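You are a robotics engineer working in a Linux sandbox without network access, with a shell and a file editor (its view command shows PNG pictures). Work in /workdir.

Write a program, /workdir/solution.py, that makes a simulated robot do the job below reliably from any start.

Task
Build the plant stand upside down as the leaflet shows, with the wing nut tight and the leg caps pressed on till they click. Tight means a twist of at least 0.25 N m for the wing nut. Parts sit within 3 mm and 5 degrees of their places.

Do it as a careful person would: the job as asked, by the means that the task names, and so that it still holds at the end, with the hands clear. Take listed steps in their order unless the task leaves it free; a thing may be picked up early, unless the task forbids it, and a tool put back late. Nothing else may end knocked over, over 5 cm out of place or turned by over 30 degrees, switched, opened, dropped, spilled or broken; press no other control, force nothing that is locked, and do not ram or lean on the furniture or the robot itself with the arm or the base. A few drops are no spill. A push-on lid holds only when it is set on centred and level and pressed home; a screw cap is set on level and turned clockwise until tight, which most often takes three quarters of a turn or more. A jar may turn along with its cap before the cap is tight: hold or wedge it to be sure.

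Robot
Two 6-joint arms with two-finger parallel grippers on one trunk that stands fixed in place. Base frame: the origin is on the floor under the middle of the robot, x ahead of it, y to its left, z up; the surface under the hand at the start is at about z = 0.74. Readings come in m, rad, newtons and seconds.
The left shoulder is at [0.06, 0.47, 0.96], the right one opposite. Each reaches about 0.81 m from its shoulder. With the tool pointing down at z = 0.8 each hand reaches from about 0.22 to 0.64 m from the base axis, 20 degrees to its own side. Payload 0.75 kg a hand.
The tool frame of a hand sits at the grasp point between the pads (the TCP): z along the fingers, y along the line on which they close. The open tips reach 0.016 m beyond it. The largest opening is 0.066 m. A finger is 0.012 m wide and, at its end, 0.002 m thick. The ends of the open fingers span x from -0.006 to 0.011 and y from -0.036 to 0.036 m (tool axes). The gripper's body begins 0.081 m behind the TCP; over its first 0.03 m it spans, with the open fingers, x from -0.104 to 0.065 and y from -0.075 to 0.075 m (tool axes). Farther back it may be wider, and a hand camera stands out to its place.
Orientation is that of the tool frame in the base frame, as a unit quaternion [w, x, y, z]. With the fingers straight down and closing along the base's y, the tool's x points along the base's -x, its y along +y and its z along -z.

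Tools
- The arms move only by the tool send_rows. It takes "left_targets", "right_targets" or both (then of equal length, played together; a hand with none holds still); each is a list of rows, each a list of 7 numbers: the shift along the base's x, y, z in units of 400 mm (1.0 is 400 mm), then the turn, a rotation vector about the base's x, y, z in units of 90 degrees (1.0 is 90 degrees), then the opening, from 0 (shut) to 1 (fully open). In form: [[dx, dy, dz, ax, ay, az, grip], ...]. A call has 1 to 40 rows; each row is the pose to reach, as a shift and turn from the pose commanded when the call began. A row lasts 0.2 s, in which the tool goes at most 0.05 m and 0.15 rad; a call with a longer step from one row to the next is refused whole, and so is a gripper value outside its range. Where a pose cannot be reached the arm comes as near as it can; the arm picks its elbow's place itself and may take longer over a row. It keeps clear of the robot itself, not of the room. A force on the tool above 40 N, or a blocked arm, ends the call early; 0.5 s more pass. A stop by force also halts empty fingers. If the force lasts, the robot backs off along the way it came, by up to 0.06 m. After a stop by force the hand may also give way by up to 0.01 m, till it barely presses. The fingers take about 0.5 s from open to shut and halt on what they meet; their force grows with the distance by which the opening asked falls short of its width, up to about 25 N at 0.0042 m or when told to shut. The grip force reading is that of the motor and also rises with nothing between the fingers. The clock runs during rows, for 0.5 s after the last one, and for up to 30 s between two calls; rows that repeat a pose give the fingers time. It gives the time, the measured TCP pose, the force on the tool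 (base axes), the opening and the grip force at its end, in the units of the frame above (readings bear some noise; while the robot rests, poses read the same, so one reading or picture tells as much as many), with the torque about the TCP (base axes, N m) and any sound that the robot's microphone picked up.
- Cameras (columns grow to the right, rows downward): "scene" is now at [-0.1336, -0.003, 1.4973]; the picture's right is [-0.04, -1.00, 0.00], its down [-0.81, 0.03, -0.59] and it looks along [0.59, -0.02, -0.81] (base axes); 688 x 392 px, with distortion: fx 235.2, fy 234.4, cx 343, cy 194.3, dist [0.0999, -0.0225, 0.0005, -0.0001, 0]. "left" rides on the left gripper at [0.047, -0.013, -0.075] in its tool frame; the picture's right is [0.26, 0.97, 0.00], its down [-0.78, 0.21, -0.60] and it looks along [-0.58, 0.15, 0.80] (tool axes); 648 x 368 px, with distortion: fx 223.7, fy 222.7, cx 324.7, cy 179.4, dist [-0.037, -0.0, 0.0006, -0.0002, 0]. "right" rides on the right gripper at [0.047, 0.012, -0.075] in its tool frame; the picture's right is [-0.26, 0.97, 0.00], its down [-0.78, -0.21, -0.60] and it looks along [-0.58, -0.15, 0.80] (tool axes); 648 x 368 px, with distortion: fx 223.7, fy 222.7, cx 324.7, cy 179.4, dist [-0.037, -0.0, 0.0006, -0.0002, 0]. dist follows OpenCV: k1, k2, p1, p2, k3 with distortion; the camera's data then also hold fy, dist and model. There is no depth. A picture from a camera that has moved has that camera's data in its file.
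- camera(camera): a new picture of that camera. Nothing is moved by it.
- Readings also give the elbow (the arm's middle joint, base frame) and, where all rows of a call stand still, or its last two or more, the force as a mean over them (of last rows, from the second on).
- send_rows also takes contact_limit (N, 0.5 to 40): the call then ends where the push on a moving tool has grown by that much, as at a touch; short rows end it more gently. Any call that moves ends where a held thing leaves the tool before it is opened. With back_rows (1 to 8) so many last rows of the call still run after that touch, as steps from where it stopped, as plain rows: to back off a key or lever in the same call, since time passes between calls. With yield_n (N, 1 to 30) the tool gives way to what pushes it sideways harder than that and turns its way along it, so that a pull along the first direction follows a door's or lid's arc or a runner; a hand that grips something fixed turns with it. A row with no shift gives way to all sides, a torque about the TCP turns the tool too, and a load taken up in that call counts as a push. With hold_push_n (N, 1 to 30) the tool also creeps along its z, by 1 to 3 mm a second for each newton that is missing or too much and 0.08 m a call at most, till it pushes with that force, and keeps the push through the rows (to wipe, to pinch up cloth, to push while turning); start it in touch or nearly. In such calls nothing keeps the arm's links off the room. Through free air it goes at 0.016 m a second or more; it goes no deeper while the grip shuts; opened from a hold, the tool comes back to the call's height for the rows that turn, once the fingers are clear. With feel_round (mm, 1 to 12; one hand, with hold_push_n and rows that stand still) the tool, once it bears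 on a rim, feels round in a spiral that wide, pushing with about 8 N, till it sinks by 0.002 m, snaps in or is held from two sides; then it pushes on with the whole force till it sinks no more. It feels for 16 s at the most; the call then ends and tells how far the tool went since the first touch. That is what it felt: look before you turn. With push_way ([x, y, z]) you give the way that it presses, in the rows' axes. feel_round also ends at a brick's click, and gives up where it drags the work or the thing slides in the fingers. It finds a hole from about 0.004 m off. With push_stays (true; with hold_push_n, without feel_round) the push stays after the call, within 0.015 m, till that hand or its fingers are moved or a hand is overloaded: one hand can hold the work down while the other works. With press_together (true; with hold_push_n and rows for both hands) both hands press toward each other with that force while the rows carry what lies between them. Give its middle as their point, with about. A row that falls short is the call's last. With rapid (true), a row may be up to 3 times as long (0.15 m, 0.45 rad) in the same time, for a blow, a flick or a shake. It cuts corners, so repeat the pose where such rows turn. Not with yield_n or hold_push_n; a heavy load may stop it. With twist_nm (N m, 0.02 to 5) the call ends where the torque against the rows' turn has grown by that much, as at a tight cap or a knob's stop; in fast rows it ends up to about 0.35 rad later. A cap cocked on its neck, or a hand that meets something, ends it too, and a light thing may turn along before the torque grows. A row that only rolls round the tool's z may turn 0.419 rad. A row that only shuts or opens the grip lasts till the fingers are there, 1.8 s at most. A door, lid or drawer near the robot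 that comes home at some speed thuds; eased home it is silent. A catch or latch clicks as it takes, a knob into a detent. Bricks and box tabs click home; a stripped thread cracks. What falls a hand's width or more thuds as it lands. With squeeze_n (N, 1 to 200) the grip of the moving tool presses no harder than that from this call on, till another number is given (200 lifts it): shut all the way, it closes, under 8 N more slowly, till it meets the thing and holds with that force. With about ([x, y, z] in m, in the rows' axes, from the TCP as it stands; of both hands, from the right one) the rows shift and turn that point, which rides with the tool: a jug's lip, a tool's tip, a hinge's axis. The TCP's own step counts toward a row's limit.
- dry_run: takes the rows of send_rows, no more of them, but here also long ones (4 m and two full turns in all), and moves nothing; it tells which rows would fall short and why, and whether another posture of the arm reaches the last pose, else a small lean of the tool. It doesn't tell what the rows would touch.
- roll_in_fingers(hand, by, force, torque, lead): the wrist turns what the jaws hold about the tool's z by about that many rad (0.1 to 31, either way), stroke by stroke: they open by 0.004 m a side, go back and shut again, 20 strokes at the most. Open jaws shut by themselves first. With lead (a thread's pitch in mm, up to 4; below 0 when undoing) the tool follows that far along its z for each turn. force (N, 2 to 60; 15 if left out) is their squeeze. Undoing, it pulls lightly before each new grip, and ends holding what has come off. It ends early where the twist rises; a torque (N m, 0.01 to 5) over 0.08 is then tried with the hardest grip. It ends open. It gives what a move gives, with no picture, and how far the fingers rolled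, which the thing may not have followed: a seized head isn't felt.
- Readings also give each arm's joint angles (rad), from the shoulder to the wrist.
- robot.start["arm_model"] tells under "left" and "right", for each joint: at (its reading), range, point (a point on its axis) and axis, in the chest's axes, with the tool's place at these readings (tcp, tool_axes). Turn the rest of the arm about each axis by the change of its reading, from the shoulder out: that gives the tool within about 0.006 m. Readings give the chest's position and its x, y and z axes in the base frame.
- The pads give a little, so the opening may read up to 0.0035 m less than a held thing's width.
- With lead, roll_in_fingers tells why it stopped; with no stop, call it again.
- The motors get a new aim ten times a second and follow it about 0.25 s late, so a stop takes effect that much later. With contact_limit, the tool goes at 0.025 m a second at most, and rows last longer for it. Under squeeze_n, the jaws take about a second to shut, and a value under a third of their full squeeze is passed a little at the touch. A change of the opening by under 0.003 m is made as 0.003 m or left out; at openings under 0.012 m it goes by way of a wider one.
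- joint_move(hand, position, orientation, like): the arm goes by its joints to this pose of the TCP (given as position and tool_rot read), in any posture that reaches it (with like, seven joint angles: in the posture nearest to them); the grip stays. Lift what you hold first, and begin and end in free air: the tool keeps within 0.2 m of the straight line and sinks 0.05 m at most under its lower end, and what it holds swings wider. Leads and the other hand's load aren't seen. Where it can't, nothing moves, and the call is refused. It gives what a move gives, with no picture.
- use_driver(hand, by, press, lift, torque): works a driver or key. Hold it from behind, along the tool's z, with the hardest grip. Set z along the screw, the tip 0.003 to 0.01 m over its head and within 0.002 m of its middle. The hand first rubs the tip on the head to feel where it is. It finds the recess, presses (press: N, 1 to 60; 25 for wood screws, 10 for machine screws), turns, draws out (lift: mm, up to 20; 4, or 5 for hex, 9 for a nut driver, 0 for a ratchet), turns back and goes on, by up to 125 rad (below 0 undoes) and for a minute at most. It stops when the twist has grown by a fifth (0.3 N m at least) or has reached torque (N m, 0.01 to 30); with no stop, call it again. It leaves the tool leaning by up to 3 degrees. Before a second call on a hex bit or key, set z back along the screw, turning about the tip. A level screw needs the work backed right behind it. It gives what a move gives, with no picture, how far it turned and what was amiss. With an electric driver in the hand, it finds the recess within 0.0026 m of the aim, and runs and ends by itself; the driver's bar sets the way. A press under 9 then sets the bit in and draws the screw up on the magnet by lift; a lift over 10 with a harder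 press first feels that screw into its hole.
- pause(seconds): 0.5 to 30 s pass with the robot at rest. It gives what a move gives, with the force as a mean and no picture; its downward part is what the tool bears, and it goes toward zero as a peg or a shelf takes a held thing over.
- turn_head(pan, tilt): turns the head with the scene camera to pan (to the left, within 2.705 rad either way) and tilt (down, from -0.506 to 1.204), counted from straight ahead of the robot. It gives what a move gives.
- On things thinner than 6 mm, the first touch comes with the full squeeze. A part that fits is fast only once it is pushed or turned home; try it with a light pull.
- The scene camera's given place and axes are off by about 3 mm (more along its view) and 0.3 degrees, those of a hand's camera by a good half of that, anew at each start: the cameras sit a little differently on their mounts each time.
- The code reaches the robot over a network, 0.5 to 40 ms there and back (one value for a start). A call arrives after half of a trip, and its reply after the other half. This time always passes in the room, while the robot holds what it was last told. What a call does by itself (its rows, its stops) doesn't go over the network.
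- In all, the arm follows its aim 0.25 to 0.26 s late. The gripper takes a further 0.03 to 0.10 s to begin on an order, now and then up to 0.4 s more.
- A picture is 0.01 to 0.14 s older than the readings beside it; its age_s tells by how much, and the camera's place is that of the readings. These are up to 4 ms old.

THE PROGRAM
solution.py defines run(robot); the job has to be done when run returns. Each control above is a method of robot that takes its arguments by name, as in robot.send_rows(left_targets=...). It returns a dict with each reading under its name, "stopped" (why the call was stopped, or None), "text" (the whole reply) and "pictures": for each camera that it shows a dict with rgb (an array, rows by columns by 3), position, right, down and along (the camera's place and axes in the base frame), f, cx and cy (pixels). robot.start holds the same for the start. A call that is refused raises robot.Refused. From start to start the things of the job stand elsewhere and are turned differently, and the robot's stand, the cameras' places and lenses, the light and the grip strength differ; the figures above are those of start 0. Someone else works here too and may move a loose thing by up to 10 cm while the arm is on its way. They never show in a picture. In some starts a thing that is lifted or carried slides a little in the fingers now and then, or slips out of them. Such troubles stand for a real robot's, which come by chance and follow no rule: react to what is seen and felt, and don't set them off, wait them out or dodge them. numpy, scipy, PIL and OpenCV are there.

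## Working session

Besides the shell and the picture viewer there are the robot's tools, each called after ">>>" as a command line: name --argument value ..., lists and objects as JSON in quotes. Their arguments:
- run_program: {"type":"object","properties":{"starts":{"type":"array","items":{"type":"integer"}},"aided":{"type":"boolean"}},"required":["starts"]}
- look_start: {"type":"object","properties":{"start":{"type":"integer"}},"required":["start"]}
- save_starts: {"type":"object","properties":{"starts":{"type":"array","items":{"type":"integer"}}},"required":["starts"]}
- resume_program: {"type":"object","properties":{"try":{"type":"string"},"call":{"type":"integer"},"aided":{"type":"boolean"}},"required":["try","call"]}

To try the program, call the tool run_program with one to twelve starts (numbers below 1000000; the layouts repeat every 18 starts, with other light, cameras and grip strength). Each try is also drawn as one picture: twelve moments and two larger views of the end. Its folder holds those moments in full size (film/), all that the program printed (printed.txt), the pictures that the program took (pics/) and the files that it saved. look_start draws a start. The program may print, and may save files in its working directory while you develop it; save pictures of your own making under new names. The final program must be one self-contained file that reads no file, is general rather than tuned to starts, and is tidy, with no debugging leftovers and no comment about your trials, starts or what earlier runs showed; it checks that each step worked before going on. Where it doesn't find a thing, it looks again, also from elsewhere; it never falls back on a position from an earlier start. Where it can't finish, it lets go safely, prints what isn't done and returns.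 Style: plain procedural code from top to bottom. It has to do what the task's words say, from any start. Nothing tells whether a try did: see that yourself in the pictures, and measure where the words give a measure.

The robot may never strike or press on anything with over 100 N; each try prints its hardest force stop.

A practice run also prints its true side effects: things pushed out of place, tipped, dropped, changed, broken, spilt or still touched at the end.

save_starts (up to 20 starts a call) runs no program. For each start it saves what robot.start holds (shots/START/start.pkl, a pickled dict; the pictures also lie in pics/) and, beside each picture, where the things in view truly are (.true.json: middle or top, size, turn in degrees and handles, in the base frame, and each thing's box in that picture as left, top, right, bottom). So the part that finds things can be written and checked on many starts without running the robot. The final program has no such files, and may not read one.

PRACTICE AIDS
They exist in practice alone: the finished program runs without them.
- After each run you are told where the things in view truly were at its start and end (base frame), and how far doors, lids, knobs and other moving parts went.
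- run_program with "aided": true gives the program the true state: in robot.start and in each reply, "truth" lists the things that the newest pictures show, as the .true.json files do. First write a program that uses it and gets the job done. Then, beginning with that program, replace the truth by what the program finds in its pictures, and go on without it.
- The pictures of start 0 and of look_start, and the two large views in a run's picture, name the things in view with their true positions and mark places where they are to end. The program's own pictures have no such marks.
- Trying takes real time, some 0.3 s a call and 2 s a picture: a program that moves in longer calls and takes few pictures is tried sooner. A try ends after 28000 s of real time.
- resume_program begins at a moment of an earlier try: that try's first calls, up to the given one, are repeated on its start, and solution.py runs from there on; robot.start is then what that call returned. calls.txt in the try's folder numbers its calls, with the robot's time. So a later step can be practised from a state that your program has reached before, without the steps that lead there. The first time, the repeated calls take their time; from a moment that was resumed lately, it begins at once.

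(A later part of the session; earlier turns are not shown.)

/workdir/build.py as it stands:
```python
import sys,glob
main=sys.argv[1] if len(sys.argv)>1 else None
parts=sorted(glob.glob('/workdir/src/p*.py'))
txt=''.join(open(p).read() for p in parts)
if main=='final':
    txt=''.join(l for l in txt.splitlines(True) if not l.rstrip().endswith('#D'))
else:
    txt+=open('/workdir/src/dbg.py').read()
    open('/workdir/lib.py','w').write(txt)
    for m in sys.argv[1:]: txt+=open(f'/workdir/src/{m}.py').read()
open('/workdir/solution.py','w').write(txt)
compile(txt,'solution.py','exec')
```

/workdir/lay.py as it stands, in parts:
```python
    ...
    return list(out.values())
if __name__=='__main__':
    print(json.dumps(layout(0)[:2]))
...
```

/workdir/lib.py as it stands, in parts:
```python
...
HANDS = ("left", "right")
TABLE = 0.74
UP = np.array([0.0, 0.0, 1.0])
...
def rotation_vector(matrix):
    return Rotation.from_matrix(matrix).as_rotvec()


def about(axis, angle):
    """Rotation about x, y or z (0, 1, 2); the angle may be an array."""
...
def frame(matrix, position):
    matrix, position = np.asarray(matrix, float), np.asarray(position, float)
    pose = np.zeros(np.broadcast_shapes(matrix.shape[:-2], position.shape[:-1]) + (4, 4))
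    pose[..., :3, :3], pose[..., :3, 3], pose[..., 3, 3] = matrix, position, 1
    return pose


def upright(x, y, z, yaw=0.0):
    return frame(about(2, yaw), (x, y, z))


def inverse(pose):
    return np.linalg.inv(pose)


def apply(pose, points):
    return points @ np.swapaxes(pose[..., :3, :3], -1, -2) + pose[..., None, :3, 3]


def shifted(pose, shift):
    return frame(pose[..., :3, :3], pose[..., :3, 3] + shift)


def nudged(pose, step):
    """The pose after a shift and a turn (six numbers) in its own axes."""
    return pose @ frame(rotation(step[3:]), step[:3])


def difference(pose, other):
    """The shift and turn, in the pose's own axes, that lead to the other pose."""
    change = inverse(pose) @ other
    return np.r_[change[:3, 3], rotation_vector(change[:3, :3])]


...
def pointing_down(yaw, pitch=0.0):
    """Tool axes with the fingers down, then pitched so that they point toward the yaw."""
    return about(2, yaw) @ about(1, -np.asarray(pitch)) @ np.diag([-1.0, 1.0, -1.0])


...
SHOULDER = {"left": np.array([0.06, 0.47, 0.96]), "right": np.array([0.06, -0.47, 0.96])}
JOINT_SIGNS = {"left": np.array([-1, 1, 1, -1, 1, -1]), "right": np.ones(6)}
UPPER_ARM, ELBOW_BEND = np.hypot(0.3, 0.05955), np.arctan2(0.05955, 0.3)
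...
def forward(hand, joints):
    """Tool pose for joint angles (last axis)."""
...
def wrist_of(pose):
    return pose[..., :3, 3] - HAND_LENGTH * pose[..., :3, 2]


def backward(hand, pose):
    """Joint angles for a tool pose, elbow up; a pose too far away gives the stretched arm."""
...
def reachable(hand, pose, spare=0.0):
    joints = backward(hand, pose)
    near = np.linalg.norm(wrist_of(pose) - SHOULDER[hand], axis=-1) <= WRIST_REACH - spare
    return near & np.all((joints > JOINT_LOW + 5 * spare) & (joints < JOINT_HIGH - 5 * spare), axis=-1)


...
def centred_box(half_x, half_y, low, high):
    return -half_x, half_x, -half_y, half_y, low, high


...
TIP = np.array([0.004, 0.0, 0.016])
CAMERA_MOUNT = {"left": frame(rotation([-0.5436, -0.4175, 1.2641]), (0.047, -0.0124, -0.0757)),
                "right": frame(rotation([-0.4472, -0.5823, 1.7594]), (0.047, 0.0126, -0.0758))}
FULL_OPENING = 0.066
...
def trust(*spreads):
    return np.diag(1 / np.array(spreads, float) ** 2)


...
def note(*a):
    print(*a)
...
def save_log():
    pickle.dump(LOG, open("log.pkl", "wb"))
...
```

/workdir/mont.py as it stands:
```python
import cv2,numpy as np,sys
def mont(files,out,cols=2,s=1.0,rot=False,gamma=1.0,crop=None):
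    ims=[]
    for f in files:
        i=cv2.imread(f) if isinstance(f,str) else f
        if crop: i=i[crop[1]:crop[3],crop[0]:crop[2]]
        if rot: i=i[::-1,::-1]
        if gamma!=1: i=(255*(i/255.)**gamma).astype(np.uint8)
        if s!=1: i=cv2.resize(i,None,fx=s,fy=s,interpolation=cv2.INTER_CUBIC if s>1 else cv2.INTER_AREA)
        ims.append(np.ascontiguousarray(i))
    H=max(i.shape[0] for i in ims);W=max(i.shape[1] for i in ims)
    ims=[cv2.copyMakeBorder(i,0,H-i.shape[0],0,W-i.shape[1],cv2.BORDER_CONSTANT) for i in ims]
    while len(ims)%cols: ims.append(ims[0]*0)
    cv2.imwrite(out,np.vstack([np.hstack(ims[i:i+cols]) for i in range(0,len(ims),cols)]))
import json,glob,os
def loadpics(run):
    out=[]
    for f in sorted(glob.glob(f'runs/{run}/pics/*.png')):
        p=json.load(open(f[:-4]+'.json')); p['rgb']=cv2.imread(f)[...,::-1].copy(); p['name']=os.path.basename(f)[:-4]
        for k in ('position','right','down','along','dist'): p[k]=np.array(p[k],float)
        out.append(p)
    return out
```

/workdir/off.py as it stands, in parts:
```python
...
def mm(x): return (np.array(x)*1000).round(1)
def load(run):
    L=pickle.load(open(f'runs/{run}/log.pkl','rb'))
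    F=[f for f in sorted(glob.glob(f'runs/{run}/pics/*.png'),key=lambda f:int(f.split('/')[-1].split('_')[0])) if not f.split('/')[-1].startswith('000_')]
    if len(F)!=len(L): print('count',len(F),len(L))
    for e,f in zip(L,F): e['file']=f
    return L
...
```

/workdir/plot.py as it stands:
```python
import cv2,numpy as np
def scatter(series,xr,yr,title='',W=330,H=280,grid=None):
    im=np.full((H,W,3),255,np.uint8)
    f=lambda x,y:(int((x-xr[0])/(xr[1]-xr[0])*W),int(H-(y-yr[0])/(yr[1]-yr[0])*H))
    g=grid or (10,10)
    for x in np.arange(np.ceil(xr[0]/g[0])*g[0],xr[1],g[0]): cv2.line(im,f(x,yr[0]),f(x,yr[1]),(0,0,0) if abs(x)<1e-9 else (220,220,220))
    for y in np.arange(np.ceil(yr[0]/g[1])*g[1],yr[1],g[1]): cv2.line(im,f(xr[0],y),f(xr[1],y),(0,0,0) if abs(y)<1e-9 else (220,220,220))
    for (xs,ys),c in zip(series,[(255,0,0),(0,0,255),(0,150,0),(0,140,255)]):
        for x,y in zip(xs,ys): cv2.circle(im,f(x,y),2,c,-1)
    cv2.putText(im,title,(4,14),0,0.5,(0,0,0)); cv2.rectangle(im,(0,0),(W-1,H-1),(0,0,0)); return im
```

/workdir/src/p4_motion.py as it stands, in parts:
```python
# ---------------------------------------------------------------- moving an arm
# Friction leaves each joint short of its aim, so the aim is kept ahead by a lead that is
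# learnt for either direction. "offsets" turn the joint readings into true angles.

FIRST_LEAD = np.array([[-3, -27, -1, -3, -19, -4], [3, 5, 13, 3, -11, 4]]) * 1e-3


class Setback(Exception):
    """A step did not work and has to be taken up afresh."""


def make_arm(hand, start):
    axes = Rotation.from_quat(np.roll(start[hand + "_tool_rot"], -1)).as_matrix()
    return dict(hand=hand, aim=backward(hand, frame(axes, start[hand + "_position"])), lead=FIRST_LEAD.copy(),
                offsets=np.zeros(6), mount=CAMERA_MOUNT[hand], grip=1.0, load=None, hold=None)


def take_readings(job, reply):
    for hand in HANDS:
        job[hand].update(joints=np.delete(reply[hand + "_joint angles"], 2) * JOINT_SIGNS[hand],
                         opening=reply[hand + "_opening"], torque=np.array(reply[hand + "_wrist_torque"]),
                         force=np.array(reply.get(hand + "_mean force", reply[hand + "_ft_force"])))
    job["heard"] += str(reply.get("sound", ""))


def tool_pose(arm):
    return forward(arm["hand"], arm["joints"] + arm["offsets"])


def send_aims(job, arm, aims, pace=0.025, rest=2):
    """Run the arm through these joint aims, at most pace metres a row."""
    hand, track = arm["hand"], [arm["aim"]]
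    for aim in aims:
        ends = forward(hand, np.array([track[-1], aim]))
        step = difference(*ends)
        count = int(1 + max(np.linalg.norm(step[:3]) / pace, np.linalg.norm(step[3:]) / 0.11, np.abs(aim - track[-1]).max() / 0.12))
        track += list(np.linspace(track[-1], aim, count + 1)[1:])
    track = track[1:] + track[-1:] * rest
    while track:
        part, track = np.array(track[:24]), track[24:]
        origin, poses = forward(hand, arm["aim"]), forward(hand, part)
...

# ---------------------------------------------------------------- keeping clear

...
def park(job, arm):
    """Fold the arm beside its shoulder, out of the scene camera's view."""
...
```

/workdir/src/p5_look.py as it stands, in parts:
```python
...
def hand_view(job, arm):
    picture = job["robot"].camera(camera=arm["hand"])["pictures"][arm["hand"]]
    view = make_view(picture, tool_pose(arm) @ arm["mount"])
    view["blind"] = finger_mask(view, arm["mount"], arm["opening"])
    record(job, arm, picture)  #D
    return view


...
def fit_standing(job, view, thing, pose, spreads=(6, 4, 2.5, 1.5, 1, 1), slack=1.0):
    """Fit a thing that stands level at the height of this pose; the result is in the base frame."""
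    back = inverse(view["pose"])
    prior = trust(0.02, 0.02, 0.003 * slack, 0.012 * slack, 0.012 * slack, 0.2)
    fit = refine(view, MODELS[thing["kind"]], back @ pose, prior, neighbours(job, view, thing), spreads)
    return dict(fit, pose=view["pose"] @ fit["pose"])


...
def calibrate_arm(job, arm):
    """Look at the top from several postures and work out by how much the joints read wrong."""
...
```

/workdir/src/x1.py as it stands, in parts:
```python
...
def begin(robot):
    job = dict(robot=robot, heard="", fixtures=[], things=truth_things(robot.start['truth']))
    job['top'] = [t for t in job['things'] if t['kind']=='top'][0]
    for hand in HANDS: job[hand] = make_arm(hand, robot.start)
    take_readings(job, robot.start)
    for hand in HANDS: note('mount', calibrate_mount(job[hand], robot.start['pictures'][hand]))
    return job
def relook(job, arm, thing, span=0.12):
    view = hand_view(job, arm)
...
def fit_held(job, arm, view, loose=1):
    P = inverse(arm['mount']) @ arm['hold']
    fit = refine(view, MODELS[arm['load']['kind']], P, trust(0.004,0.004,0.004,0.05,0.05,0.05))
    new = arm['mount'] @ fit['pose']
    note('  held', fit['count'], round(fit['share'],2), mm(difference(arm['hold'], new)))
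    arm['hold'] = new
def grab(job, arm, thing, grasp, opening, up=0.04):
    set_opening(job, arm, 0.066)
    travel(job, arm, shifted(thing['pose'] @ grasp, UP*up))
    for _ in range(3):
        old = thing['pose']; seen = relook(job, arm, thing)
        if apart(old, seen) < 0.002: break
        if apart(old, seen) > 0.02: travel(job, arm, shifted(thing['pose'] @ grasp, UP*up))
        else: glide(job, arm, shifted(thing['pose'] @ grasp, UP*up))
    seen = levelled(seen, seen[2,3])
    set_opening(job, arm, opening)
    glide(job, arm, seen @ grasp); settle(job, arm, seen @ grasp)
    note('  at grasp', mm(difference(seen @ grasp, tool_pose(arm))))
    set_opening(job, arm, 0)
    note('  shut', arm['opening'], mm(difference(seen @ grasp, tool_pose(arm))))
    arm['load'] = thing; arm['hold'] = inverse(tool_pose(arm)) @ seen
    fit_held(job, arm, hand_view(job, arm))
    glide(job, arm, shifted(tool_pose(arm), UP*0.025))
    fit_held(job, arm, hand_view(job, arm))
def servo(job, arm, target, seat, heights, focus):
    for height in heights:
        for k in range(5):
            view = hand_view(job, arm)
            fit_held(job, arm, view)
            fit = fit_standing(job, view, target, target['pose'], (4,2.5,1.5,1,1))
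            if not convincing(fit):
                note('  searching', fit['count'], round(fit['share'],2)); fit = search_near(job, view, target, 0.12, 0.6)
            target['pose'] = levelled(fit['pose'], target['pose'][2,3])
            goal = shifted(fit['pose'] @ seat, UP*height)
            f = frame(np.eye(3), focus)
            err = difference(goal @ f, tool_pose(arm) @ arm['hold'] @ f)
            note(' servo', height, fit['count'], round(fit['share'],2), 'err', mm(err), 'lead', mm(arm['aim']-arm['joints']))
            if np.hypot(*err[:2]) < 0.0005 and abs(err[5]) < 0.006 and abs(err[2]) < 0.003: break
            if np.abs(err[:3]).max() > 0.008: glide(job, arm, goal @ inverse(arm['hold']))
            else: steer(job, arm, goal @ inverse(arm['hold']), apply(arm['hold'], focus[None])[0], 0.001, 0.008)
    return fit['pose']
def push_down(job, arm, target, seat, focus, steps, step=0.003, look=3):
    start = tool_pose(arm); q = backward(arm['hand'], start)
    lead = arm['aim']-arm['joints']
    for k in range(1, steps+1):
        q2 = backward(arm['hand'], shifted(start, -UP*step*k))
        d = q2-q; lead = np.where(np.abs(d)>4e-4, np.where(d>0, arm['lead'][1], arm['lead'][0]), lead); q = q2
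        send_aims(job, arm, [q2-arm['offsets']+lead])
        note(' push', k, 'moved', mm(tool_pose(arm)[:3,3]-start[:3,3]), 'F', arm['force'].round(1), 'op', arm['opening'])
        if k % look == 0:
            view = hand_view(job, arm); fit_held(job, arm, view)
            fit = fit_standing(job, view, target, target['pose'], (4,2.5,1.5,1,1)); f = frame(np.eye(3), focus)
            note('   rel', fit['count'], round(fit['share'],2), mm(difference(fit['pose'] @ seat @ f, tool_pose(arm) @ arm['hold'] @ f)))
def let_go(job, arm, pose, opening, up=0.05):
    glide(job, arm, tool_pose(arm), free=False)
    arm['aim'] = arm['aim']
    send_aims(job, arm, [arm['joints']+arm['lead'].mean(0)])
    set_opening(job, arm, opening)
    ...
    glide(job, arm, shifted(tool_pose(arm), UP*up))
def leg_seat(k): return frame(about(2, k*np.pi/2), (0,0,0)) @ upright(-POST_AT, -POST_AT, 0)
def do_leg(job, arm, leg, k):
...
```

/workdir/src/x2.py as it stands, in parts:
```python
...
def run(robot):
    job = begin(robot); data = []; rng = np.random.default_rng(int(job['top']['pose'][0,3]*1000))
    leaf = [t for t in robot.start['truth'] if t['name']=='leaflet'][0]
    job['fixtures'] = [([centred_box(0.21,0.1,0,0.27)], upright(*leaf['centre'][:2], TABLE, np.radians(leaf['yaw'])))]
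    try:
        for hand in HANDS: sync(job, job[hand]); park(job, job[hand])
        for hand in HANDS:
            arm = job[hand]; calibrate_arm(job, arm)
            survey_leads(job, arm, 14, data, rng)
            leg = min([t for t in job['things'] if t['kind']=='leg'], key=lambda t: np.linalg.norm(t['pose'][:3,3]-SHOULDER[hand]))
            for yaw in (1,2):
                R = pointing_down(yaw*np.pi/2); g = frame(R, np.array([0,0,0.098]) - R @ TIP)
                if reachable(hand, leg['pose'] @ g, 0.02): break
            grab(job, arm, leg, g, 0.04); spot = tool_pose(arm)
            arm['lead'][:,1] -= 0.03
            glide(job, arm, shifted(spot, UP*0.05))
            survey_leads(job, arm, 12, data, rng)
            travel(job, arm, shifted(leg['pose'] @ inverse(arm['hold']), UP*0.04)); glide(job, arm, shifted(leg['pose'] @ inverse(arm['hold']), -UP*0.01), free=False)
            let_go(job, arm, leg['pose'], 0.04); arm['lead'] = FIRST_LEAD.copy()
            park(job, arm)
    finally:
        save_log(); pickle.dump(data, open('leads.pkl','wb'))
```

```bash
cd /workdir && cat > t13.py <<'E'
from off import *
from plot import scatter
def jac(h,q):
    P=forward(h,q+np.vstack([np.zeros(6),1e-5*np.eye(6)]))
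    return np.c_[P[1:,:3,3]-P[0,:3,3],rotation_vector(P[1:,:3,:3]@P[0,:3,:3].T)].T/1e-5
D=[]
for s in (5,16,11):
    for d in pickle.load(open(f'runs/010_start{s}/leads.pkl','rb')):
        d['start']=s; d['J']=jac(d['hand'],d['joints']); d['lead']=d['aim']-d['joints']; d['tau']=-d['J'].T@np.r_[d['F'],d['T']]; D.append(d)
if __name__=='__main__':
  for d in D:
    if d['start']==16 and d['hand']=='left' and (d['hold'] is not None or D.index(d)%1==0 and sum(1 for e in D[:[id(x) for x in D].index(id(d))] if e['start']==16)<12):
        print(int(d['hold'] is not None),d['joints'].round(2),d['s'],mm(d['lead']).round(),mm(d['joints']-d['before']).round(),d['tau'].round(2))
E
sed -i 's/ or D.index(d)%1==0 and / or /' t13.py; python t13.py
```

```text
0 [-0.93  0.24  1.46 -0.08  1.75 -2.27] [-1 -1 -1  1 -1  1] [  0. -40. -10.   0.  -6.   5.] [-16. -28. -49.  31. -23.  32.] [-0.15 -0.81 -0.52 -0.07 -0.01  0.02]
0 [-0.94  0.2   1.44 -0.08  1.74 -2.26] [ 1  1  1 -1  1 -1] [ 3. -4.  9.  0. -1. -2.] [ 18.  29.  42. -30.  30. -33.] [-0.07  0.51  0.45 -0.05  0.09  0.05]
0 [-0.04  0.09  2.23 -0.13  0.77 -0.63] [-1  1  1 -1 -1  1] [-3. -2.  1.  1. -0. -2.] [-14.  38.  38. -28. -37.  43.] [-0.06  0.6   0.53 -0.06 -0.01 -0.02]
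0 [-0.04  0.12  2.24 -0.13  0.77 -0.64] [ 1 -1 -1  1  1 -1] [  6. -30.  -9.  -2.  -0.   1.] [ 15. -44. -34.  28.  38. -33.] [ 0.08 -0.93 -0.55 -0.01  0.09 -0.01]
0 [-1.14  0.91  0.93  0.    1.35 -2.48] [-1 -1  1 -1  1  1] [ -4. -53.   0.  -2.   4.   1.] [-12. -23.  31. -24.  35.  35.] [ 0.04  0.29  2.06 -0.    1.9  -0.01]
0 [-1.15  0.87  0.95 -0.    1.35 -2.48] [ 1  1 -1  1 -1 -1] [  5.  -8. -18.   5.   2.  -4.] [ 12.  28. -38.  25. -33. -32.] [ 0.05 -0.73 -2.12  0.11 -1.74 -0.  ]
0 [0.02 0.21 1.83 0.   1.1  1.48] [ 1  1  1 -1  1 -1] [ 2. -0. -0. -2.  0. -6.] [ 16.  33.  40. -26.  37. -28.] [0.1  0.65 0.56 0.   0.15 0.  ]
0 [0.03 0.24 1.84 0.   1.11 1.48] [-1 -1 -1  1 -1  1] [ -5. -37.  -9.  -2.  -7.  -1.] [-11. -36. -38.  32. -28.  35.] [-0.16 -1.02 -0.54 -0.05  0.03  0.01]
0 [-1.07  0.88  0.77  0.46  1.54  0.1 ] [ 1 -1 -1 -1 -1 -1] [  2. -62.   9.  -2. -15.  -9.] [ 12. -15. -56. -19. -21. -33.] [ 0.05 -1.39 -0.71  0.17  0.04 -0.01]
0 [-1.07  0.83  0.77  0.45  1.53  0.09] [-1  1  1  1  1  1] [ -4. -11.   9.   9.  -2.  -2.] [-14.  33.  26.  22.  38.  35.] [ 0.13  0.88  0.66 -0.07  0.27  0.01]
0 [-0.88  0.88  0.91  0.16  0.88 -2.19] [-1  1  1  1  1 -1] [-2. -9. -1.  8.  7. -7.] [-16.  21.  45.  26.  25. -33.] [-0.07  0.84  0.61 -0.04  0.26 -0.01]
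0 [-0.89  0.92  0.92  0.17  0.88 -2.2 ] [ 1 -1 -1 -1 -1  1] [  5. -52. -15.  -0.   0.   5.] [ 12. -26. -35. -24. -33.  26.] [ 0.1  -1.71 -0.97  0.11 -0.21  0.  ]
1 [-0.43  0.18  1.57 -0.01  1.35  2.24] [ 1  1 -1  1 -1  1] [  4. -17. -14.  -0.  -4.   4.] [ 12.  30. -36.  30. -33.  32.] [ 0.06 -2.96 -3.7   0.06 -1.13  0.  ]
1 [-0.42  0.22  1.56 -0.    1.34  2.25] [-1 -1  1 -1  1 -1] [ -1. -57.  -2.  -4.   4.  -6.] [-14. -25.  33. -22.  31. -30.] [-0.08 -2.59  0.03 -0.02  1.56 -0.02]
1 [ 0.1   0.28  1.38 -0.24  1.47  2.86] [ 1 -1  1  1 -1  1] [  2. -55. -11.  -3.   1.   1.] [ 17. -26.  38.  28. -31.  31.] [-0.34 -2.81  0.08 -0.15  1.55  0.02]
1 [ 0.1   0.24  1.39 -0.23  1.46  2.86] [-1  1 -1 -1  1 -1] [ -1.  -9. -25.  -7.   8.  -4.] [-14.  22. -31. -24.  30. -34.] [ 0.18 -3.22 -3.82 -0.5  -1.1  -0.03]
1 [-0.63  0.58  1.04 -0.29  1.51 -2.36] [ 1 -1  1  1 -1 -1] [  5. -70.  -2.  -6.  -6.  -0.] [ 12. -21.  38.  35. -36. -35.] [-0.5  -3.11  0.36 -0.21  1.94 -0.01]
1 [-0.62  0.52  1.07 -0.29  1.49 -2.36] [-1  1 -1 -1  1  1] [ -2. -10. -28. -10.  10.   7.] [-14.  11. -23. -24.  21.  32.] [ 0.39 -4.23 -4.42 -0.55 -1.75  0.02]
1 [-1.19  0.28  1.35  0.18  1.54 -0.87] [-1 -1  1  1 -1 -1] [ -3. -62.  -1.  12.  -4.  -9.] [-12. -22.  33.  26. -35. -32.] [ 0.12 -2.95 -0.09  0.25  1.38 -0.03]
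1 [-1.2   0.24  1.36  0.19  1.53 -0.87] [ 1  1 -1 -1  1  1] [  2. -18. -14.   7.  -0.  -6.] [  9.  23. -35. -19.  33.  28.] [-0.16 -3.31 -3.82  0.42 -1.18 -0.02]
1 [-0.96  0.55  1.    0.05  1.66 -2.29] [ 1 -1  1  1 -1 -1] [  3. -70.  -4.   6.  -4.  -4.] [ 14. -14.  30.  31. -30. -37.] [ 0.08 -2.97  0.49  0.26  2.09 -0.02]
1 [-0.95  0.49  1.02  0.05  1.65 -2.3 ] [-1  1 -1 -1  1  1] [ -4. -14. -25.   6.   8.   1.] [-12.  19. -33. -28.  33.  33.] [-0.09 -3.92 -4.09  0.21 -1.48  0.03]
1 [-0.1  -0.52  2.08 -0.01  1.42 -1.82] [-1  1 -1 -1 -1 -1] [  2.  -3. -16.  -1. -10.  -1.] [-17.  42. -33. -23. -34. -30.] [-0.14 -1.96 -3.75 -0.02 -1.21  0.02]
1 [-0.1  -0.49  2.07 -0.02  1.41 -1.82] [ 1 -1  1  1  1  1] [  4. -31.  -4.   6.  -2.   1.] [ 19. -42.  33.  26.  35.  42.] [ 0.08 -1.65 -0.92  0.24  0.6   0.02]
1 [-0.18  0.15  1.44  0.05  1.55 -2.64] [-1  1 -1  1  1  1] [ -1. -13. -20.   8.   5.   6.] [-12.  30. -36.  27.  35.  35.] [-0.05 -3.   -3.73  0.37 -1.04  0.01]
1 [-0.18  0.2   1.43  0.06  1.55 -2.63] [ 1 -1  1 -1 -1 -1] [  4. -56.  -6.   3.   3.  -4.] [ 10. -27.  37. -23. -37. -38.] [ 0.29 -2.7  -0.02  0.34  1.42 -0.06]
1 [-0.87  0.53  0.93 -0.04  1.6  -2.64] [ 1  1  1  1 -1  1] [  4. -15.  -8.   4.   1.  10.] [ 14.  16.  46.  28. -45.  30.] [ 0.15 -2.41 -1.38  0.18 -0.09 -0.01]
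1 [-0.86  0.59  0.94 -0.04  1.59 -2.63] [-1 -1 -1 -1  1 -1] [ -0. -67. -22.   1.   7.   1.] [-16. -23. -29. -26.  33. -40.] [-0.03 -4.51 -1.97  0.08  0.66 -0.01]
1 [-0.68  0.08  1.64 -0.02  1.5   1.79] [ 1  1  1 -1 -1  1] [ 5. -8. -4. -4.  6.  8.] [ 14.  30.  35. -21. -42.  32.] [ 0.08 -1.53 -1.07  0.01  0.24  0.02]
1 [-0.67  0.12  1.66 -0.03  1.5   1.8 ] [-1 -1 -1  1  1 -1] [ -0. -48. -17.   1.   6.  -4.] [-18. -31. -38.  23.  39. -35.] [-0.07 -3.01 -1.76 -0.07  0.78 -0.03]
1 [-0.22  0.37  1.13  0.21  1.73  0.45] [ 1 -1  1 -1  1  1] [  8. -53. -19.   4.  10.  10.] [ 14. -30.  44. -25.  33.  30.] [ 0.57 -2.92  0.14  0.32  1.85  0.01]
1 [-0.2   0.33  1.13  0.21  1.74  0.46] [-1  1 -1  1 -1 -1] [ -3. -13. -20.   9.  -2.  -7.] [-14.  26. -39.  28. -28. -28.] [-0.37 -3.44 -3.88  0.39 -1.38  0.01]
1 [-0.34  0.26  1.51  0.11  1.36  2.48] [ 1 -1  1 -1  1 -1] [  3. -59.  -4.   7.   8.  -4.] [ 16. -26.  35. -28.  32. -28.] [ 0.3  -2.72  0.1   0.31  1.64  0.01]
1 [-0.33  0.22  1.52  0.11  1.37  2.48] [-1  1 -1  1 -1  1] [ -2. -16. -20.   9.  -0.   3.] [-16.  33. -44.  24. -27.  34.] [-0.17 -3.16 -3.8   0.35 -1.2   0.04]
1 [-0.75  0.48  1.08  0.02  1.76  0.42] [ 1 -1  1  1 -1  1] [  3. -67.  -0.   4.  -5.   6.] [ 16. -14.  25.  28. -24.  31.] [ 0.2  -2.56  0.6   0.05  2.03  0.04]
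1 [-0.74  0.42  1.1   0.02  1.75  0.43] [-1  1 -1 -1  1 -1] [ -4. -12. -24.   1.   9.  -2.] [-14.  16. -26. -27.  25. -35.] [-0.12 -3.49 -3.72 -0.09 -1.06 -0.03]
```

```bash
cd /workdir && cat > t14.py <<'E'
from t13 import *
def torques(h,q,hold):
    def heights(q):
        P=forward(h,q); e=UPPER_ARM*np.cos(q[...,1]+ELBOW_BEND); w=wrist_of(P)[...,2]; t=P[...,2,3]
        l=(P@hold@[0.02,0.02,0.03,1])[...,2] if hold is not None else 0*t
        return np.stack([e,w,t,l],-1)
    H=heights(q+np.vstack([np.zeros(6),1e-5*np.eye(6)])); return -(H[1:]-H[0])/1e-5*9.81
for d in D: d['G']=torques(d['hand'],d['joints'],d['hold'])
m=np.array([1.0,0.9,0.35,0.63])
ims=[]
groups=sorted({(d['start'],d['hand']) for d in D})
for j in range(6):
    for s in (-1,1):
        E=[d for d in D if d['s'][j]==s and (d['joints']-d['before'])[j]*s>0.004]
        y=np.array([d['lead'][j] for d in E])*1000; G=np.array([d['G'][j] for d in E]); t=G@m
        A=np.c_[np.ones(len(E)),G]; c=np.linalg.lstsq(A,y,rcond=1e-4)[0]
        B=np.c_[np.ones(len(E)),t,np.abs(t)]; c2=np.linalg.lstsq(B,y,rcond=1e-4)[0]; r=y-B@c2
        print(j,s,len(E),c.round(1),(y-A@c).std().round(1),'|',c2.round(2),r.std().round(1),[round(float(np.mean([x for x,d in zip(r,E) if (d['start'],d['hand'])==g])),1) for g in groups])
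    ser=[]
    for s in (-1,1):
        for ld in (0,1):
            E=[d for d in D if d['s'][j]==s and (d['hold'] is not None)==ld]; ser.append(([d['G'][j]@m for d in E],[d['lead'][j]*1000 for d in E]))
    if j in (1,2,3,4): ims.append(scatter(ser,{1:(-1,14),2:(-1,10),3:(-2,2),4:(-2,2)}[j],{1:(-110,20)}.get(j,(-40,30)),f'j{j}',600,420,(1,10)))
mont(ims,'v/a.png',2)
E
python t14.py; tail -3 runs/010_start5/calls.txt runs/010_start11/calls.txt
```

```text
0 -1 101 [-2.7  0.   0.   0.   0. ] 2.2 | [-2.7  0.   0. ] 2.2 [-0.3, -0.3, 0.5, 0.0]
0 1 100 [2.7 0.  0.  0.  0. ] 2.0 | [2.71 0.   0.  ] 2.0 [-0.8, -0.2, 0.8, 0.1]
1 -1 99 [-11.7  -4.5  -4.1  -1.   -4.3] 3.8 | [-8.02 -2.51 -2.51] 4.8 [1.0, -0.5, -0.8, 0.2]
1 1 99 [13.7  2.1 -4.7  0.1 -2.1] 3.5 | [ 7.56 -0.9  -0.9 ] 4.3 [-0.5, 1.0, -1.1, 0.7]
2 -1 100 [ 8.4  0.  -4.8 -3.1 -2. ] 6.5 | [-0.68 -1.82 -1.82] 6.6 [1.4, 0.1, 1.5, -3.0]
2 1 101 [-1.   0.   1.4 -0.7 -2.3] 6.0 | [12.13 -1.61 -1.61] 6.1 [-0.8, 0.3, -0.4, 0.9]
3 -1 100 [ -1.8  -0.   -0.   -2.3 -12. ] 2.5 | [ -1.79 -14.24  -0.23] 2.6 [-1.1, 0.3, 0.4, 0.5]
3 1 101 [  2.6   0.    0.   -5.  -10.8] 2.2 | [  2.11 -15.98   3.47] 2.1 [-0.4, -0.1, -0.1, 0.6]
4 -1 101 [-3.2 -0.  -0.  -0.2 -4.7] 4.4 | [-3.28 -5.14  0.16] 4.4 [0.4, -0.7, 0.5, -0.2]
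4 1 100 [ 3.3  0.   0.  -0.1 -8.7] 4.3 | [ 3.28 -8.74 -0.13] 4.4 [0.3, -0.8, 0.2, 0.2]
5 -1 100 [ -3.5   0.    0.    0.  -40.2] 3.3 | [ -3.62 -68.33  24.63] 3.3 [-0.7, 0.3, -0.8, 1.3]
5 1 101 [  2.6   0.    0.    0.  -73. ] 3.4 | [   2.4  -122.66   37.6 ] 3.4 [-0.5, -0.3, -0.1, 0.8]tail: option used in invalid context -- 3
```

View /workdir/v/a.png

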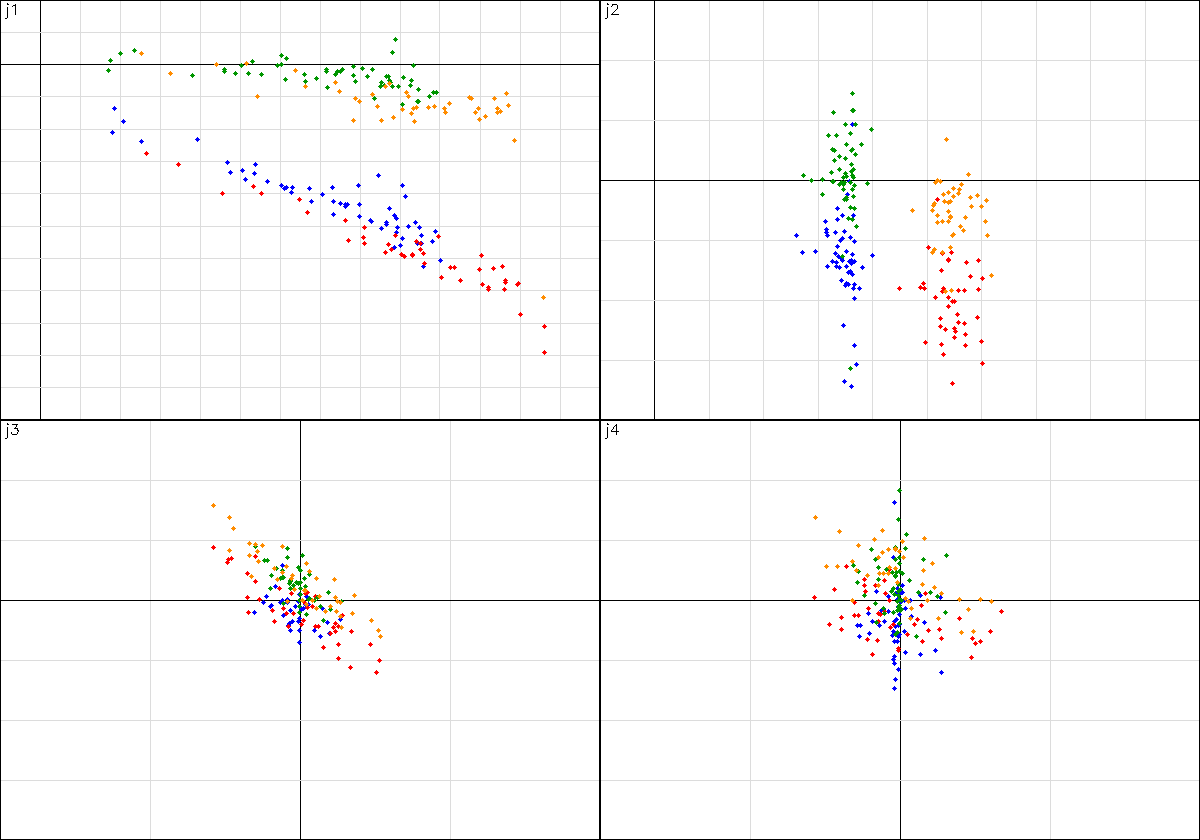

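```bash
cd /workdir && cat > t15.py <<'E'
from t13 import *
from scipy.optimize import least_squares
def torques(h,q,hold):
    def heights(q):
        P=forward(h,q); e=UPPER_ARM*np.cos(q[...,1]+ELBOW_BEND); w=wrist_of(P)[...,2]; t=P[...,2,3]
        l=(P@hold@[0.02,0.02,0.03,1])[...,2] if hold is not None else 0*t
        return np.stack([e,w,t,l],-1)
    H=heights(q+np.vstack([np.zeros(6),1e-5*np.eye(6)])); return -(H[1:]-H[0])/1e-5*9.81
E=[d for d in D if np.all((d['joints']-d['before'])*d['s']>0.004)]
G=np.array([torques(d['hand'],d['joints'],d['hold']) for d in E]); S=np.array([d['s'] for d in E]); Y=np.array([d['lead'] for d in E])*1000; J=np.array([d['J'] for d in E])
def model(p):
    t=G@np.r_[p[:3],0.63]; return S*(p[3:9]+p[9:15]*np.abs(t))-p[15:21]*t
p0=np.r_[1,0.9,0.35, 2.7,7.8,6,2,3,3, 0,1.6,0,0,0,0, 23,3.4,3.4,15,7,80]
def res(p):
    r=Y-model(p); c=np.einsum('nij,nj->ni',J,r)*[1,1,1,0.2,0.2,0.2]
    return np.r_[c.ravel(),(p-p0)/(np.abs(p0)+2)]
r=least_squares(res,p0,loss='soft_l1'); p=r.x
print(len(E)); print(p[:3],p[3:9],p[9:15],p[15:21],sep='\n'); R=Y-model(p); print(R.mean(0),R.std(0))
C=np.einsum('nij,nj->ni',J,R)
for d,c in zip(E,C): Q=about(2,-d['joints'][0]); c[:3]=Q@c[:3]; c[3:]=Q@c[3:]
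ld=np.array([d['hold'] is not None for d in E])
for k in (0,1): print('radial,tang,z',C[ld==k].mean(0).round(1),C[ld==k].std(0).round(1))
for g in sorted({(d['start'],d['hand']) for d in E}):
    m=np.array([(d['start'],d['hand'])==g for d in E]); print(g,C[m].mean(0).round(1),(R*S)[m].mean(0).round(1))
print(np.round([np.std(C[0::2]-C[1::2],0) if len(C)%2==0 else 0],1))
far=np.argsort(-(G@np.r_[p[:3],0.63])[:,1])[:10]
for i in far: print(E[i]['joints'].round(2),S[i,1],Y[i].round(),R[i].round(),mm(J[i]@Y[i]/1000)[:3])
E
python t15.py
```

```text
198
[0.5256 0.5381 0.2122]
[ 2.6462 11.2691  6.0149  1.8814  3.3728  3.053 ]
[-0.      1.7991  0.4085  0.634   0.2831  0.0502]
[23.      5.3413  3.0856 17.6893  8.0925 83.6953]
[-0.0338 -0.0382 -0.1324  0.4447  0.0327 -0.4389] [2.1094 3.8563 6.3693 2.3514 4.4216 3.3969]
radial,tang,z [-0.   0.  -0.1  0.2 -0.3  0.4] [0.8 0.8 1.  2.2 3.3 2.2]
radial,tang,z [-0.   0.2  0.1  0.7  0.1  0.2] [0.9 0.9 1.  2.3 2.9 2.3]
(5, 'left') [-0.1 -0.3 -0.2 -0.2  0.9  0.6] [-0.2 -0.6 -0.9  0.6 -0.1  0.1]
(11, 'left') [ 0.1  0.   0.   0.4 -0.6  0.3] [ 0.1  0.7  0.2  0.1 -0.3 -0.3]
(16, 'left') [-0.3  0.4  0.1  0.4 -0.2  1.1] [ 0.2 -0.  -0.8  0.1 -0.3  0.4]
(16, 'right') [ 0.3  0.2  0.1  1.  -0.8 -0.8] [ 0.1  0.8  2.   0.2  0.1 -0.3]
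[[1.  0.9 1.4 3.  4.6 2.5]]
[-1.16  0.71  0.95 -0.01  1.57  1.33] -1 [  1. -77.  -3.  -8.  -0.  -7.] [-1. -7. 16. -3. -6. -5.] [ 0.6 -3.8 41.4]
[0.62 0.69 0.78 0.   1.72 1.47] -1 [ -1. -68.  -7.  -4.   1.   6.] [ 2.  3. -3. -1.  3.  3.] [ 0.  -1.5 37.5]
[ 0.65  0.66  0.93 -0.08  1.55  1.93] -1 [  2. -68.  -7.  -0.   7.   0.] [-1.  2. -2.  2.  3. -2.] [-0.2  0.9 38.2]
[-1.16  0.66  0.94 -0.02  1.58  1.32] 1 [ -4. -23.   7.  -2.  -9.  -2.] [-1. -6. 11. -1. -7. -5.] [-2.  -1.5 10.3]
[-0.82  0.51  1.23 -0.01  1.23 -1.65] -1 [ -5. -62. -27.  -2.   0.   1.] [-2.  7. -5. -2.  1. -3.] [ 2.9 -7.5 41.9]
[-0.82  0.46  1.22 -0.01  1.23 -1.65] 1 [  4. -13. -16.  -0.  -2.  -1.] [ 1.  4. -9. -4.  7.  0.] [ 4.1 -1.3 12.7]
[-0.86  0.59  0.94 -0.04  1.59 -2.63] -1 [ -0. -67. -22.   1.   7.   1.] [ 2.  2. -2.  2.  4.  4.] [ 0.4 -0.6 41.4]
[0.61 0.63 0.8  0.   1.72 1.47] 1 [  6. -13. -25.  -1.   4.   2.] [ 4.  5. -5. -2. -0.  5.] [ 0.3  3.8 13.9]
[-0.63  0.58  1.04 -0.29  1.51 -2.36] -1 [  5. -69.  -2.  -6.  -6.  -0.] [ 2. -0.  3. -0. -2.  2.] [ 1.4  0.6 36.7]
[ 0.65  0.6   0.96 -0.08  1.55  1.94] 1 [ -3.  -9. -34.  -5.   5.  -5.] [ -1.   8. -14.   1.   8.  -1.] [ 6.   1.1 15.1]
```

```bash
cd /workdir/src && python - <<'E'
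s=open('p4_motion.py').read()
a=s.index('# ---------------------------------------------------------------- keeping clear')
new='''# ---------------------------------------------------------------- moving an arm
# "wish" holds the true joint angles asked for, "offsets" turn readings into true angles.
# Gravity and friction leave each joint short of its aim, so the aim leads the wish by as
# much; "sides" tells which way each joint last went.

LINK_MASSES = (0.53, 0.54, 0.21)
FRICTION = np.array([2.6, 11.3, 6.0, 1.9, 3.4, 3.0]) * 1e-3
LOAD_FRICTION = np.array([0.0, 1.8, 0.4, 0.6, 0.3, 0.0]) * 1e-3
SOFTNESS = np.array([23.0, 5.3, 3.1, 17.7, 8.1, 84.0]) * 1e-3
MASS = dict(leg=0.63, disc=0.06, nut=0.02, cap=0.01, top=0.0)
BALANCE = dict(leg=(0.02, 0.02, 0.03, 1))


class Setback(Exception):
    """A step did not work and has to be taken up afresh."""


def take_readings(job, reply):
    for hand in HANDS:
        job[hand].update(joints=np.delete(reply[hand + "_joint angles"], 2) * JOINT_SIGNS[hand],
                         opening=reply[hand + "_opening"], torque=np.array(reply[hand + "_wrist_torque"]),
                         force=np.array(reply.get(hand + "_mean force", reply[hand + "_ft_force"])))
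    job["heard"] += str(reply.get("sound", ""))
    for line in reply["text"].split("\\n"):  #D
        if not line.startswith(("time", "left_", "right_", "left joints", "right joints", "chest", "head")): note("TEXT", line)  #D


def tool_pose(arm):
    return forward(arm["hand"], arm["joints"] + arm["offsets"])


def lead(arm, joints, sides):
    varied = joints + np.vstack([np.zeros(6), 1e-4 * np.eye(6)])
    poses = forward(arm["hand"], varied)
    moment = np.dot(LINK_MASSES, [UPPER_ARM * np.cos(varied[:, 1] + ELBOW_BEND), wrist_of(poses)[:, 2], poses[:, 2, 3]])
    if arm["load"] and arm["bearing"]:
        kind = arm["load"]["kind"]
        moment += MASS[kind] * (poses @ arm["hold"] @ BALANCE.get(kind, (0, 0, 0, 1)))[:, 2]
    torque = 9.81 * (moment[0] - moment[1:]) / 1e-4
    return sides * (FRICTION + LOAD_FRICTION * np.abs(torque)) - SOFTNESS * torque


def take_charge(job, arm):
    """Command the arm to stay where it is, so that its aim is known."""
    arm.update(wish=arm["joints"] + arm["offsets"], sides=np.zeros(6))
    arm["aim"] = arm["joints"] + lead(arm, arm["wish"], arm["sides"])
    pose = forward(arm["hand"], arm["aim"])
    take_readings(job, job["robot"].joint_move(hand=arm["hand"], position=pose[:3, 3].tolist(),
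                                               orientation=np.roll(Rotation.from_matrix(pose[:3, :3]).as_quat(), 1).tolist()))


def send_aims(job, arm, aims, pace=0.025, rest=2):
    """Run the arm through these joint aims, at most pace metres a row."""
    hand, track = arm["hand"], [arm["aim"]]
    for aim in aims:
        step = difference(*forward(hand, np.array([track[-1], aim])))
        count = int(1 + max(np.linalg.norm(step[:3]) / pace, np.linalg.norm(step[3:]) / 0.12, np.abs(aim - track[-1]).max() / 0.14))
        track += list(np.linspace(track[-1], aim, count + 1)[1:])
    track = track[1:] + track[-1:] * rest
    while track:
        part, track = np.array(track[:40]), track[40:]
        origin, poses = forward(hand, arm["aim"]), forward(hand, part)
        rows = np.c_[(poses[:, :3, 3] - origin[:3, 3]) / 0.4, rotation_vector(poses[:, :3, :3] @ origin[:3, :3].T) / (np.pi / 2),
                     np.full(len(part), arm["grip"])]
        reply = job["robot"].send_rows(**{hand + "_targets": rows.tolist()})
        take_readings(job, reply)
        arm["aim"] = part[-1]
        if reply["stopped"]:
            arm.update(aim=arm["joints"].copy(), wish=arm["joints"] + arm["offsets"], sides=np.zeros(6))
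            raise Setback(str(reply["stopped"]))


def follow(job, arm, track, pace=0.025, rest=2):
    """Move through these true joint angles. A joint that turns back first takes up its slack."""
    aims = []
    for joints in track:
        sides = np.where(np.abs(joints - arm["wish"]) > 5e-4, np.sign(joints - arm["wish"]), arm["sides"])
        if sides[1] != arm["sides"][1]:
            aims.append(arm["wish"] - arm["offsets"] + lead(arm, arm["wish"], sides * (0, 1, 0, 0, 0, 0) + arm["sides"] * (1, 0, 1, 1, 1, 1)))
        aims.append(joints - arm["offsets"] + lead(arm, joints, sides))
        arm.update(wish=joints, sides=sides)
    send_aims(job, arm, aims, pace, rest)


def glide(job, arm, goal, pace=0.02, afresh=False):
    """Move the tool in a straight line. What the arm lags now is made up for, unless it starts afresh."""
    start = tool_pose(arm)
    if afresh:
        arm["wish"] = arm["joints"] + arm["offsets"]
    step = difference(start, goal)
    count = int(1 + max(np.linalg.norm(step[:3]) / 0.012, np.linalg.norm(step[3:]) / 0.1))
    poses = np.array([nudged(start, step * share) for share in np.linspace(0, 1, count + 1)[1:]])
    follow(job, arm, backward(arm["hand"], poses @ inverse(start) @ forward(arm["hand"], arm["wish"])), pace)


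def steer(job, arm, goal, focus, height_spread=0.001, tilt_spread=0.008):
    """One small correction that brings the focus (tool frame) to its goal, sparing the joints that stick most."""
    poses = forward(arm["hand"], arm["joints"] + arm["offsets"] + np.vstack([np.zeros(6), 1e-4 * np.eye(6)]))
    errors = np.c_[apply(goal, focus[None]) - apply(poses, focus[None])[:, 0],
                   rotation_vector(goal[:3, :3] @ np.swapaxes(poses[:, :3, :3], 1, 2))]
    errors /= (0.0002, 0.0002, height_spread, tilt_spread, tilt_spread, 0.003)
    slopes = (errors[0] - errors[1:]).T / 1e-4
    step = np.linalg.solve(slopes.T @ slopes + trust(0.01, 0.006, 0.01, 0.01, 0.02, 0.05), slopes.T @ errors[0])
    if np.abs(step[1]) < 0.003 and step[1] * arm["sides"][1] < 0:
        step = np.linalg.solve(slopes.T @ slopes + trust(0.01, 1e-6, 0.01, 0.01, 0.02, 0.05), slopes.T @ errors[0])
    follow(job, arm, [arm["wish"] + step], 0.02)


def settle(job, arm, goal, focus=TIP, within=0.001):
    """Close in on a pose by the joint readings."""
    for _ in range(4):
        pose = tool_pose(arm)
        error = (apply(goal, focus[None]) - apply(pose, focus[None]))[0]
        if np.linalg.norm(error * (1, 1, 0.6)) < within and np.linalg.norm(difference(pose, goal)[3:]) < 0.02:
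            break
        steer(job, arm, goal, focus, 0.0005, 0.005)


def set_opening(job, arm, opening):
    grip = min(1.0, opening / FULL_OPENING)
    if grip != arm["grip"]:
        arm["grip"] = grip
        send_aims(job, arm, [], rest=4)


'''
s=new+s[a:]
open('p4_motion.py','w').write(s)
s=open('x1.py').read()
s=s.replace("for hand in HANDS: job[hand] = make_arm(hand, robot.start)","for hand in HANDS: job[hand] = dict(hand=hand, offsets=np.zeros(6), mount=CAMERA_MOUNT[hand], grip=1.0, load=None, hold=None, bearing=False)")
s=s.replace("    return job\n","""    leaf = [t for t in robot.start['truth'] if t['name']=='leaflet']
    job['fixtures'] = [([centred_box(0.21,0.1,0,0.1),centred_box(0.21,0.05,0,0.27)], upright(*l['centre'][:2], TABLE, np.radians(l['yaw']))) for l in leaf[:1]]
    for hand in HANDS: take_charge(job, job[hand])
    return job
""")
s=s.replace("""    glide(job, arm, shifted(tool_pose(arm), UP*0.025))
    fit_held(job, arm, hand_view(job, arm))""","""    if lift:
        arm['bearing'] = True; goal = shifted(tool_pose(arm), UP*lift)
        glide(job, arm, goal, afresh=True); note('  lifted', mm(difference(goal, tool_pose(arm))), arm['force'])
        fit_held(job, arm, hand_view(job, arm))""").replace("opening, up=0.04):","opening, up=0.04, lift=0.025):")
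a=s.index('def push_down'); b=s.index('def leg_seat')
s=s[:a]+'''def push_down(job, arm, target, seat, focus, steps, step=0.003, look=3):
    start = tool_pose(arm)
    for k in range(1, steps+1):
        glide(job, arm, shifted(tool_pose(arm), -UP*step))
        note(' push', k, 'moved', mm(tool_pose(arm)[:3,3]-start[:3,3]), 'F', arm['force'].round(1), 'op', arm['opening'])
        if k % look == 0:
            view = hand_view(job, arm); fit_held(job, arm, view)
            fit = fit_standing(job, view, target, target['pose'], (4,2.5,1.5,1,1)); f = frame(np.eye(3), focus)
            note('   rel', fit['count'], round(fit['share'],2), mm(difference(fit['pose'] @ seat @ f, tool_pose(arm) @ arm['hold'] @ f)))
def let_go(job, arm, pose, opening, up=0.05):
    arm.update(bearing=False, wish=arm['joints']+arm['offsets'], sides=np.zeros(6))
    follow(job, arm, [arm['wish']])
    set_opening(job, arm, opening)
    arm['load']['pose'] = pose; arm['load'] = None
    glide(job, arm, shifted(tool_pose(arm), UP*up), afresh=True)
'''+s[b:]
s=s.replace("'lead', mm(arm['aim']-arm['joints'])","'lag', mm(arm['wish']-arm['offsets']-arm['joints'])")
open('x1.py','w').write(s)
E
sed -i 's/        note("calib".*#D//; s/            note("  offsets".*#D//' p5_look.py
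cat > x3.py <<'E'
def run(robot):
    job = begin(robot)
    try:
        for hand in HANDS: park(job, job[hand])
        for hand in HANDS:
            arm = job[hand]; calibrate_arm(job, arm)
            leg = max([t for t in job['things'] if t['kind']=='leg' and (t['pose'][1,3]>0)==(hand=='left')], key=lambda t: np.linalg.norm(t['pose'][:3,3]-SHOULDER[hand]))
            best=None
            for pitch in np.arange(0,1.2,0.1):
              for sg in (1,-1):
                for yaw in range(4):
                    R = pointing_down(yaw*np.pi/2, pitch*sg); g = frame(R, np.array([0,0,0.098]) - R @ TIP)
                    if best is None and reachable(hand, np.array([leg['pose'] @ g, shifted(leg['pose'] @ g, UP*0.04)]),0.005).all(): best=(g,yaw,pitch*sg)
            note('LEG', hand, best[1:], np.linalg.norm((leg['pose'][:3,3]-SHOULDER[hand])[:2]))
            grab(job, arm, leg, best[0], 0.04, lift=0); spot = tool_pose(arm)
            try:
                for k in range(24):
                    send_aims(job, arm, [arm['aim']+[0,-0.008,0,0,0,0]])
                    note(k, mm(arm['aim']-arm['joints']), mm(forward(hand,arm['aim'])[:3,3]-forward(hand,arm['joints'])[:3,3]), mm(tool_pose(arm)[:3,3]-spot[:3,3]), arm['force'])
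            except Setback as e: note(e)
            fit_held(job, arm, hand_view(job, arm))
            arm['bearing']=True
            for k in range(2):
              try:
                glide(job, arm, shifted(spot, UP*0.005), afresh=True); note('low', mm(tool_pose(arm)[:3,3]-spot[:3,3]))
                glide(job, arm, shifted(spot, UP*0.04), pace=(0.01,0.03)[k]); note('high', mm(tool_pose(arm)[:3,3]-spot[:3,3]), mm(forward(hand,arm['aim'])[:3,3]-forward(hand,arm['joints'])[:3,3]))
              except Setback as e: note(e)
            glide(job, arm, shifted(spot, -UP*0.002), afresh=True)
            let_go(job, arm, leg['pose'], 0.04); park(job, arm)
    finally:
        save_log()
E
cd .. && python build.py x1 x3
```

```text
(no output)
```

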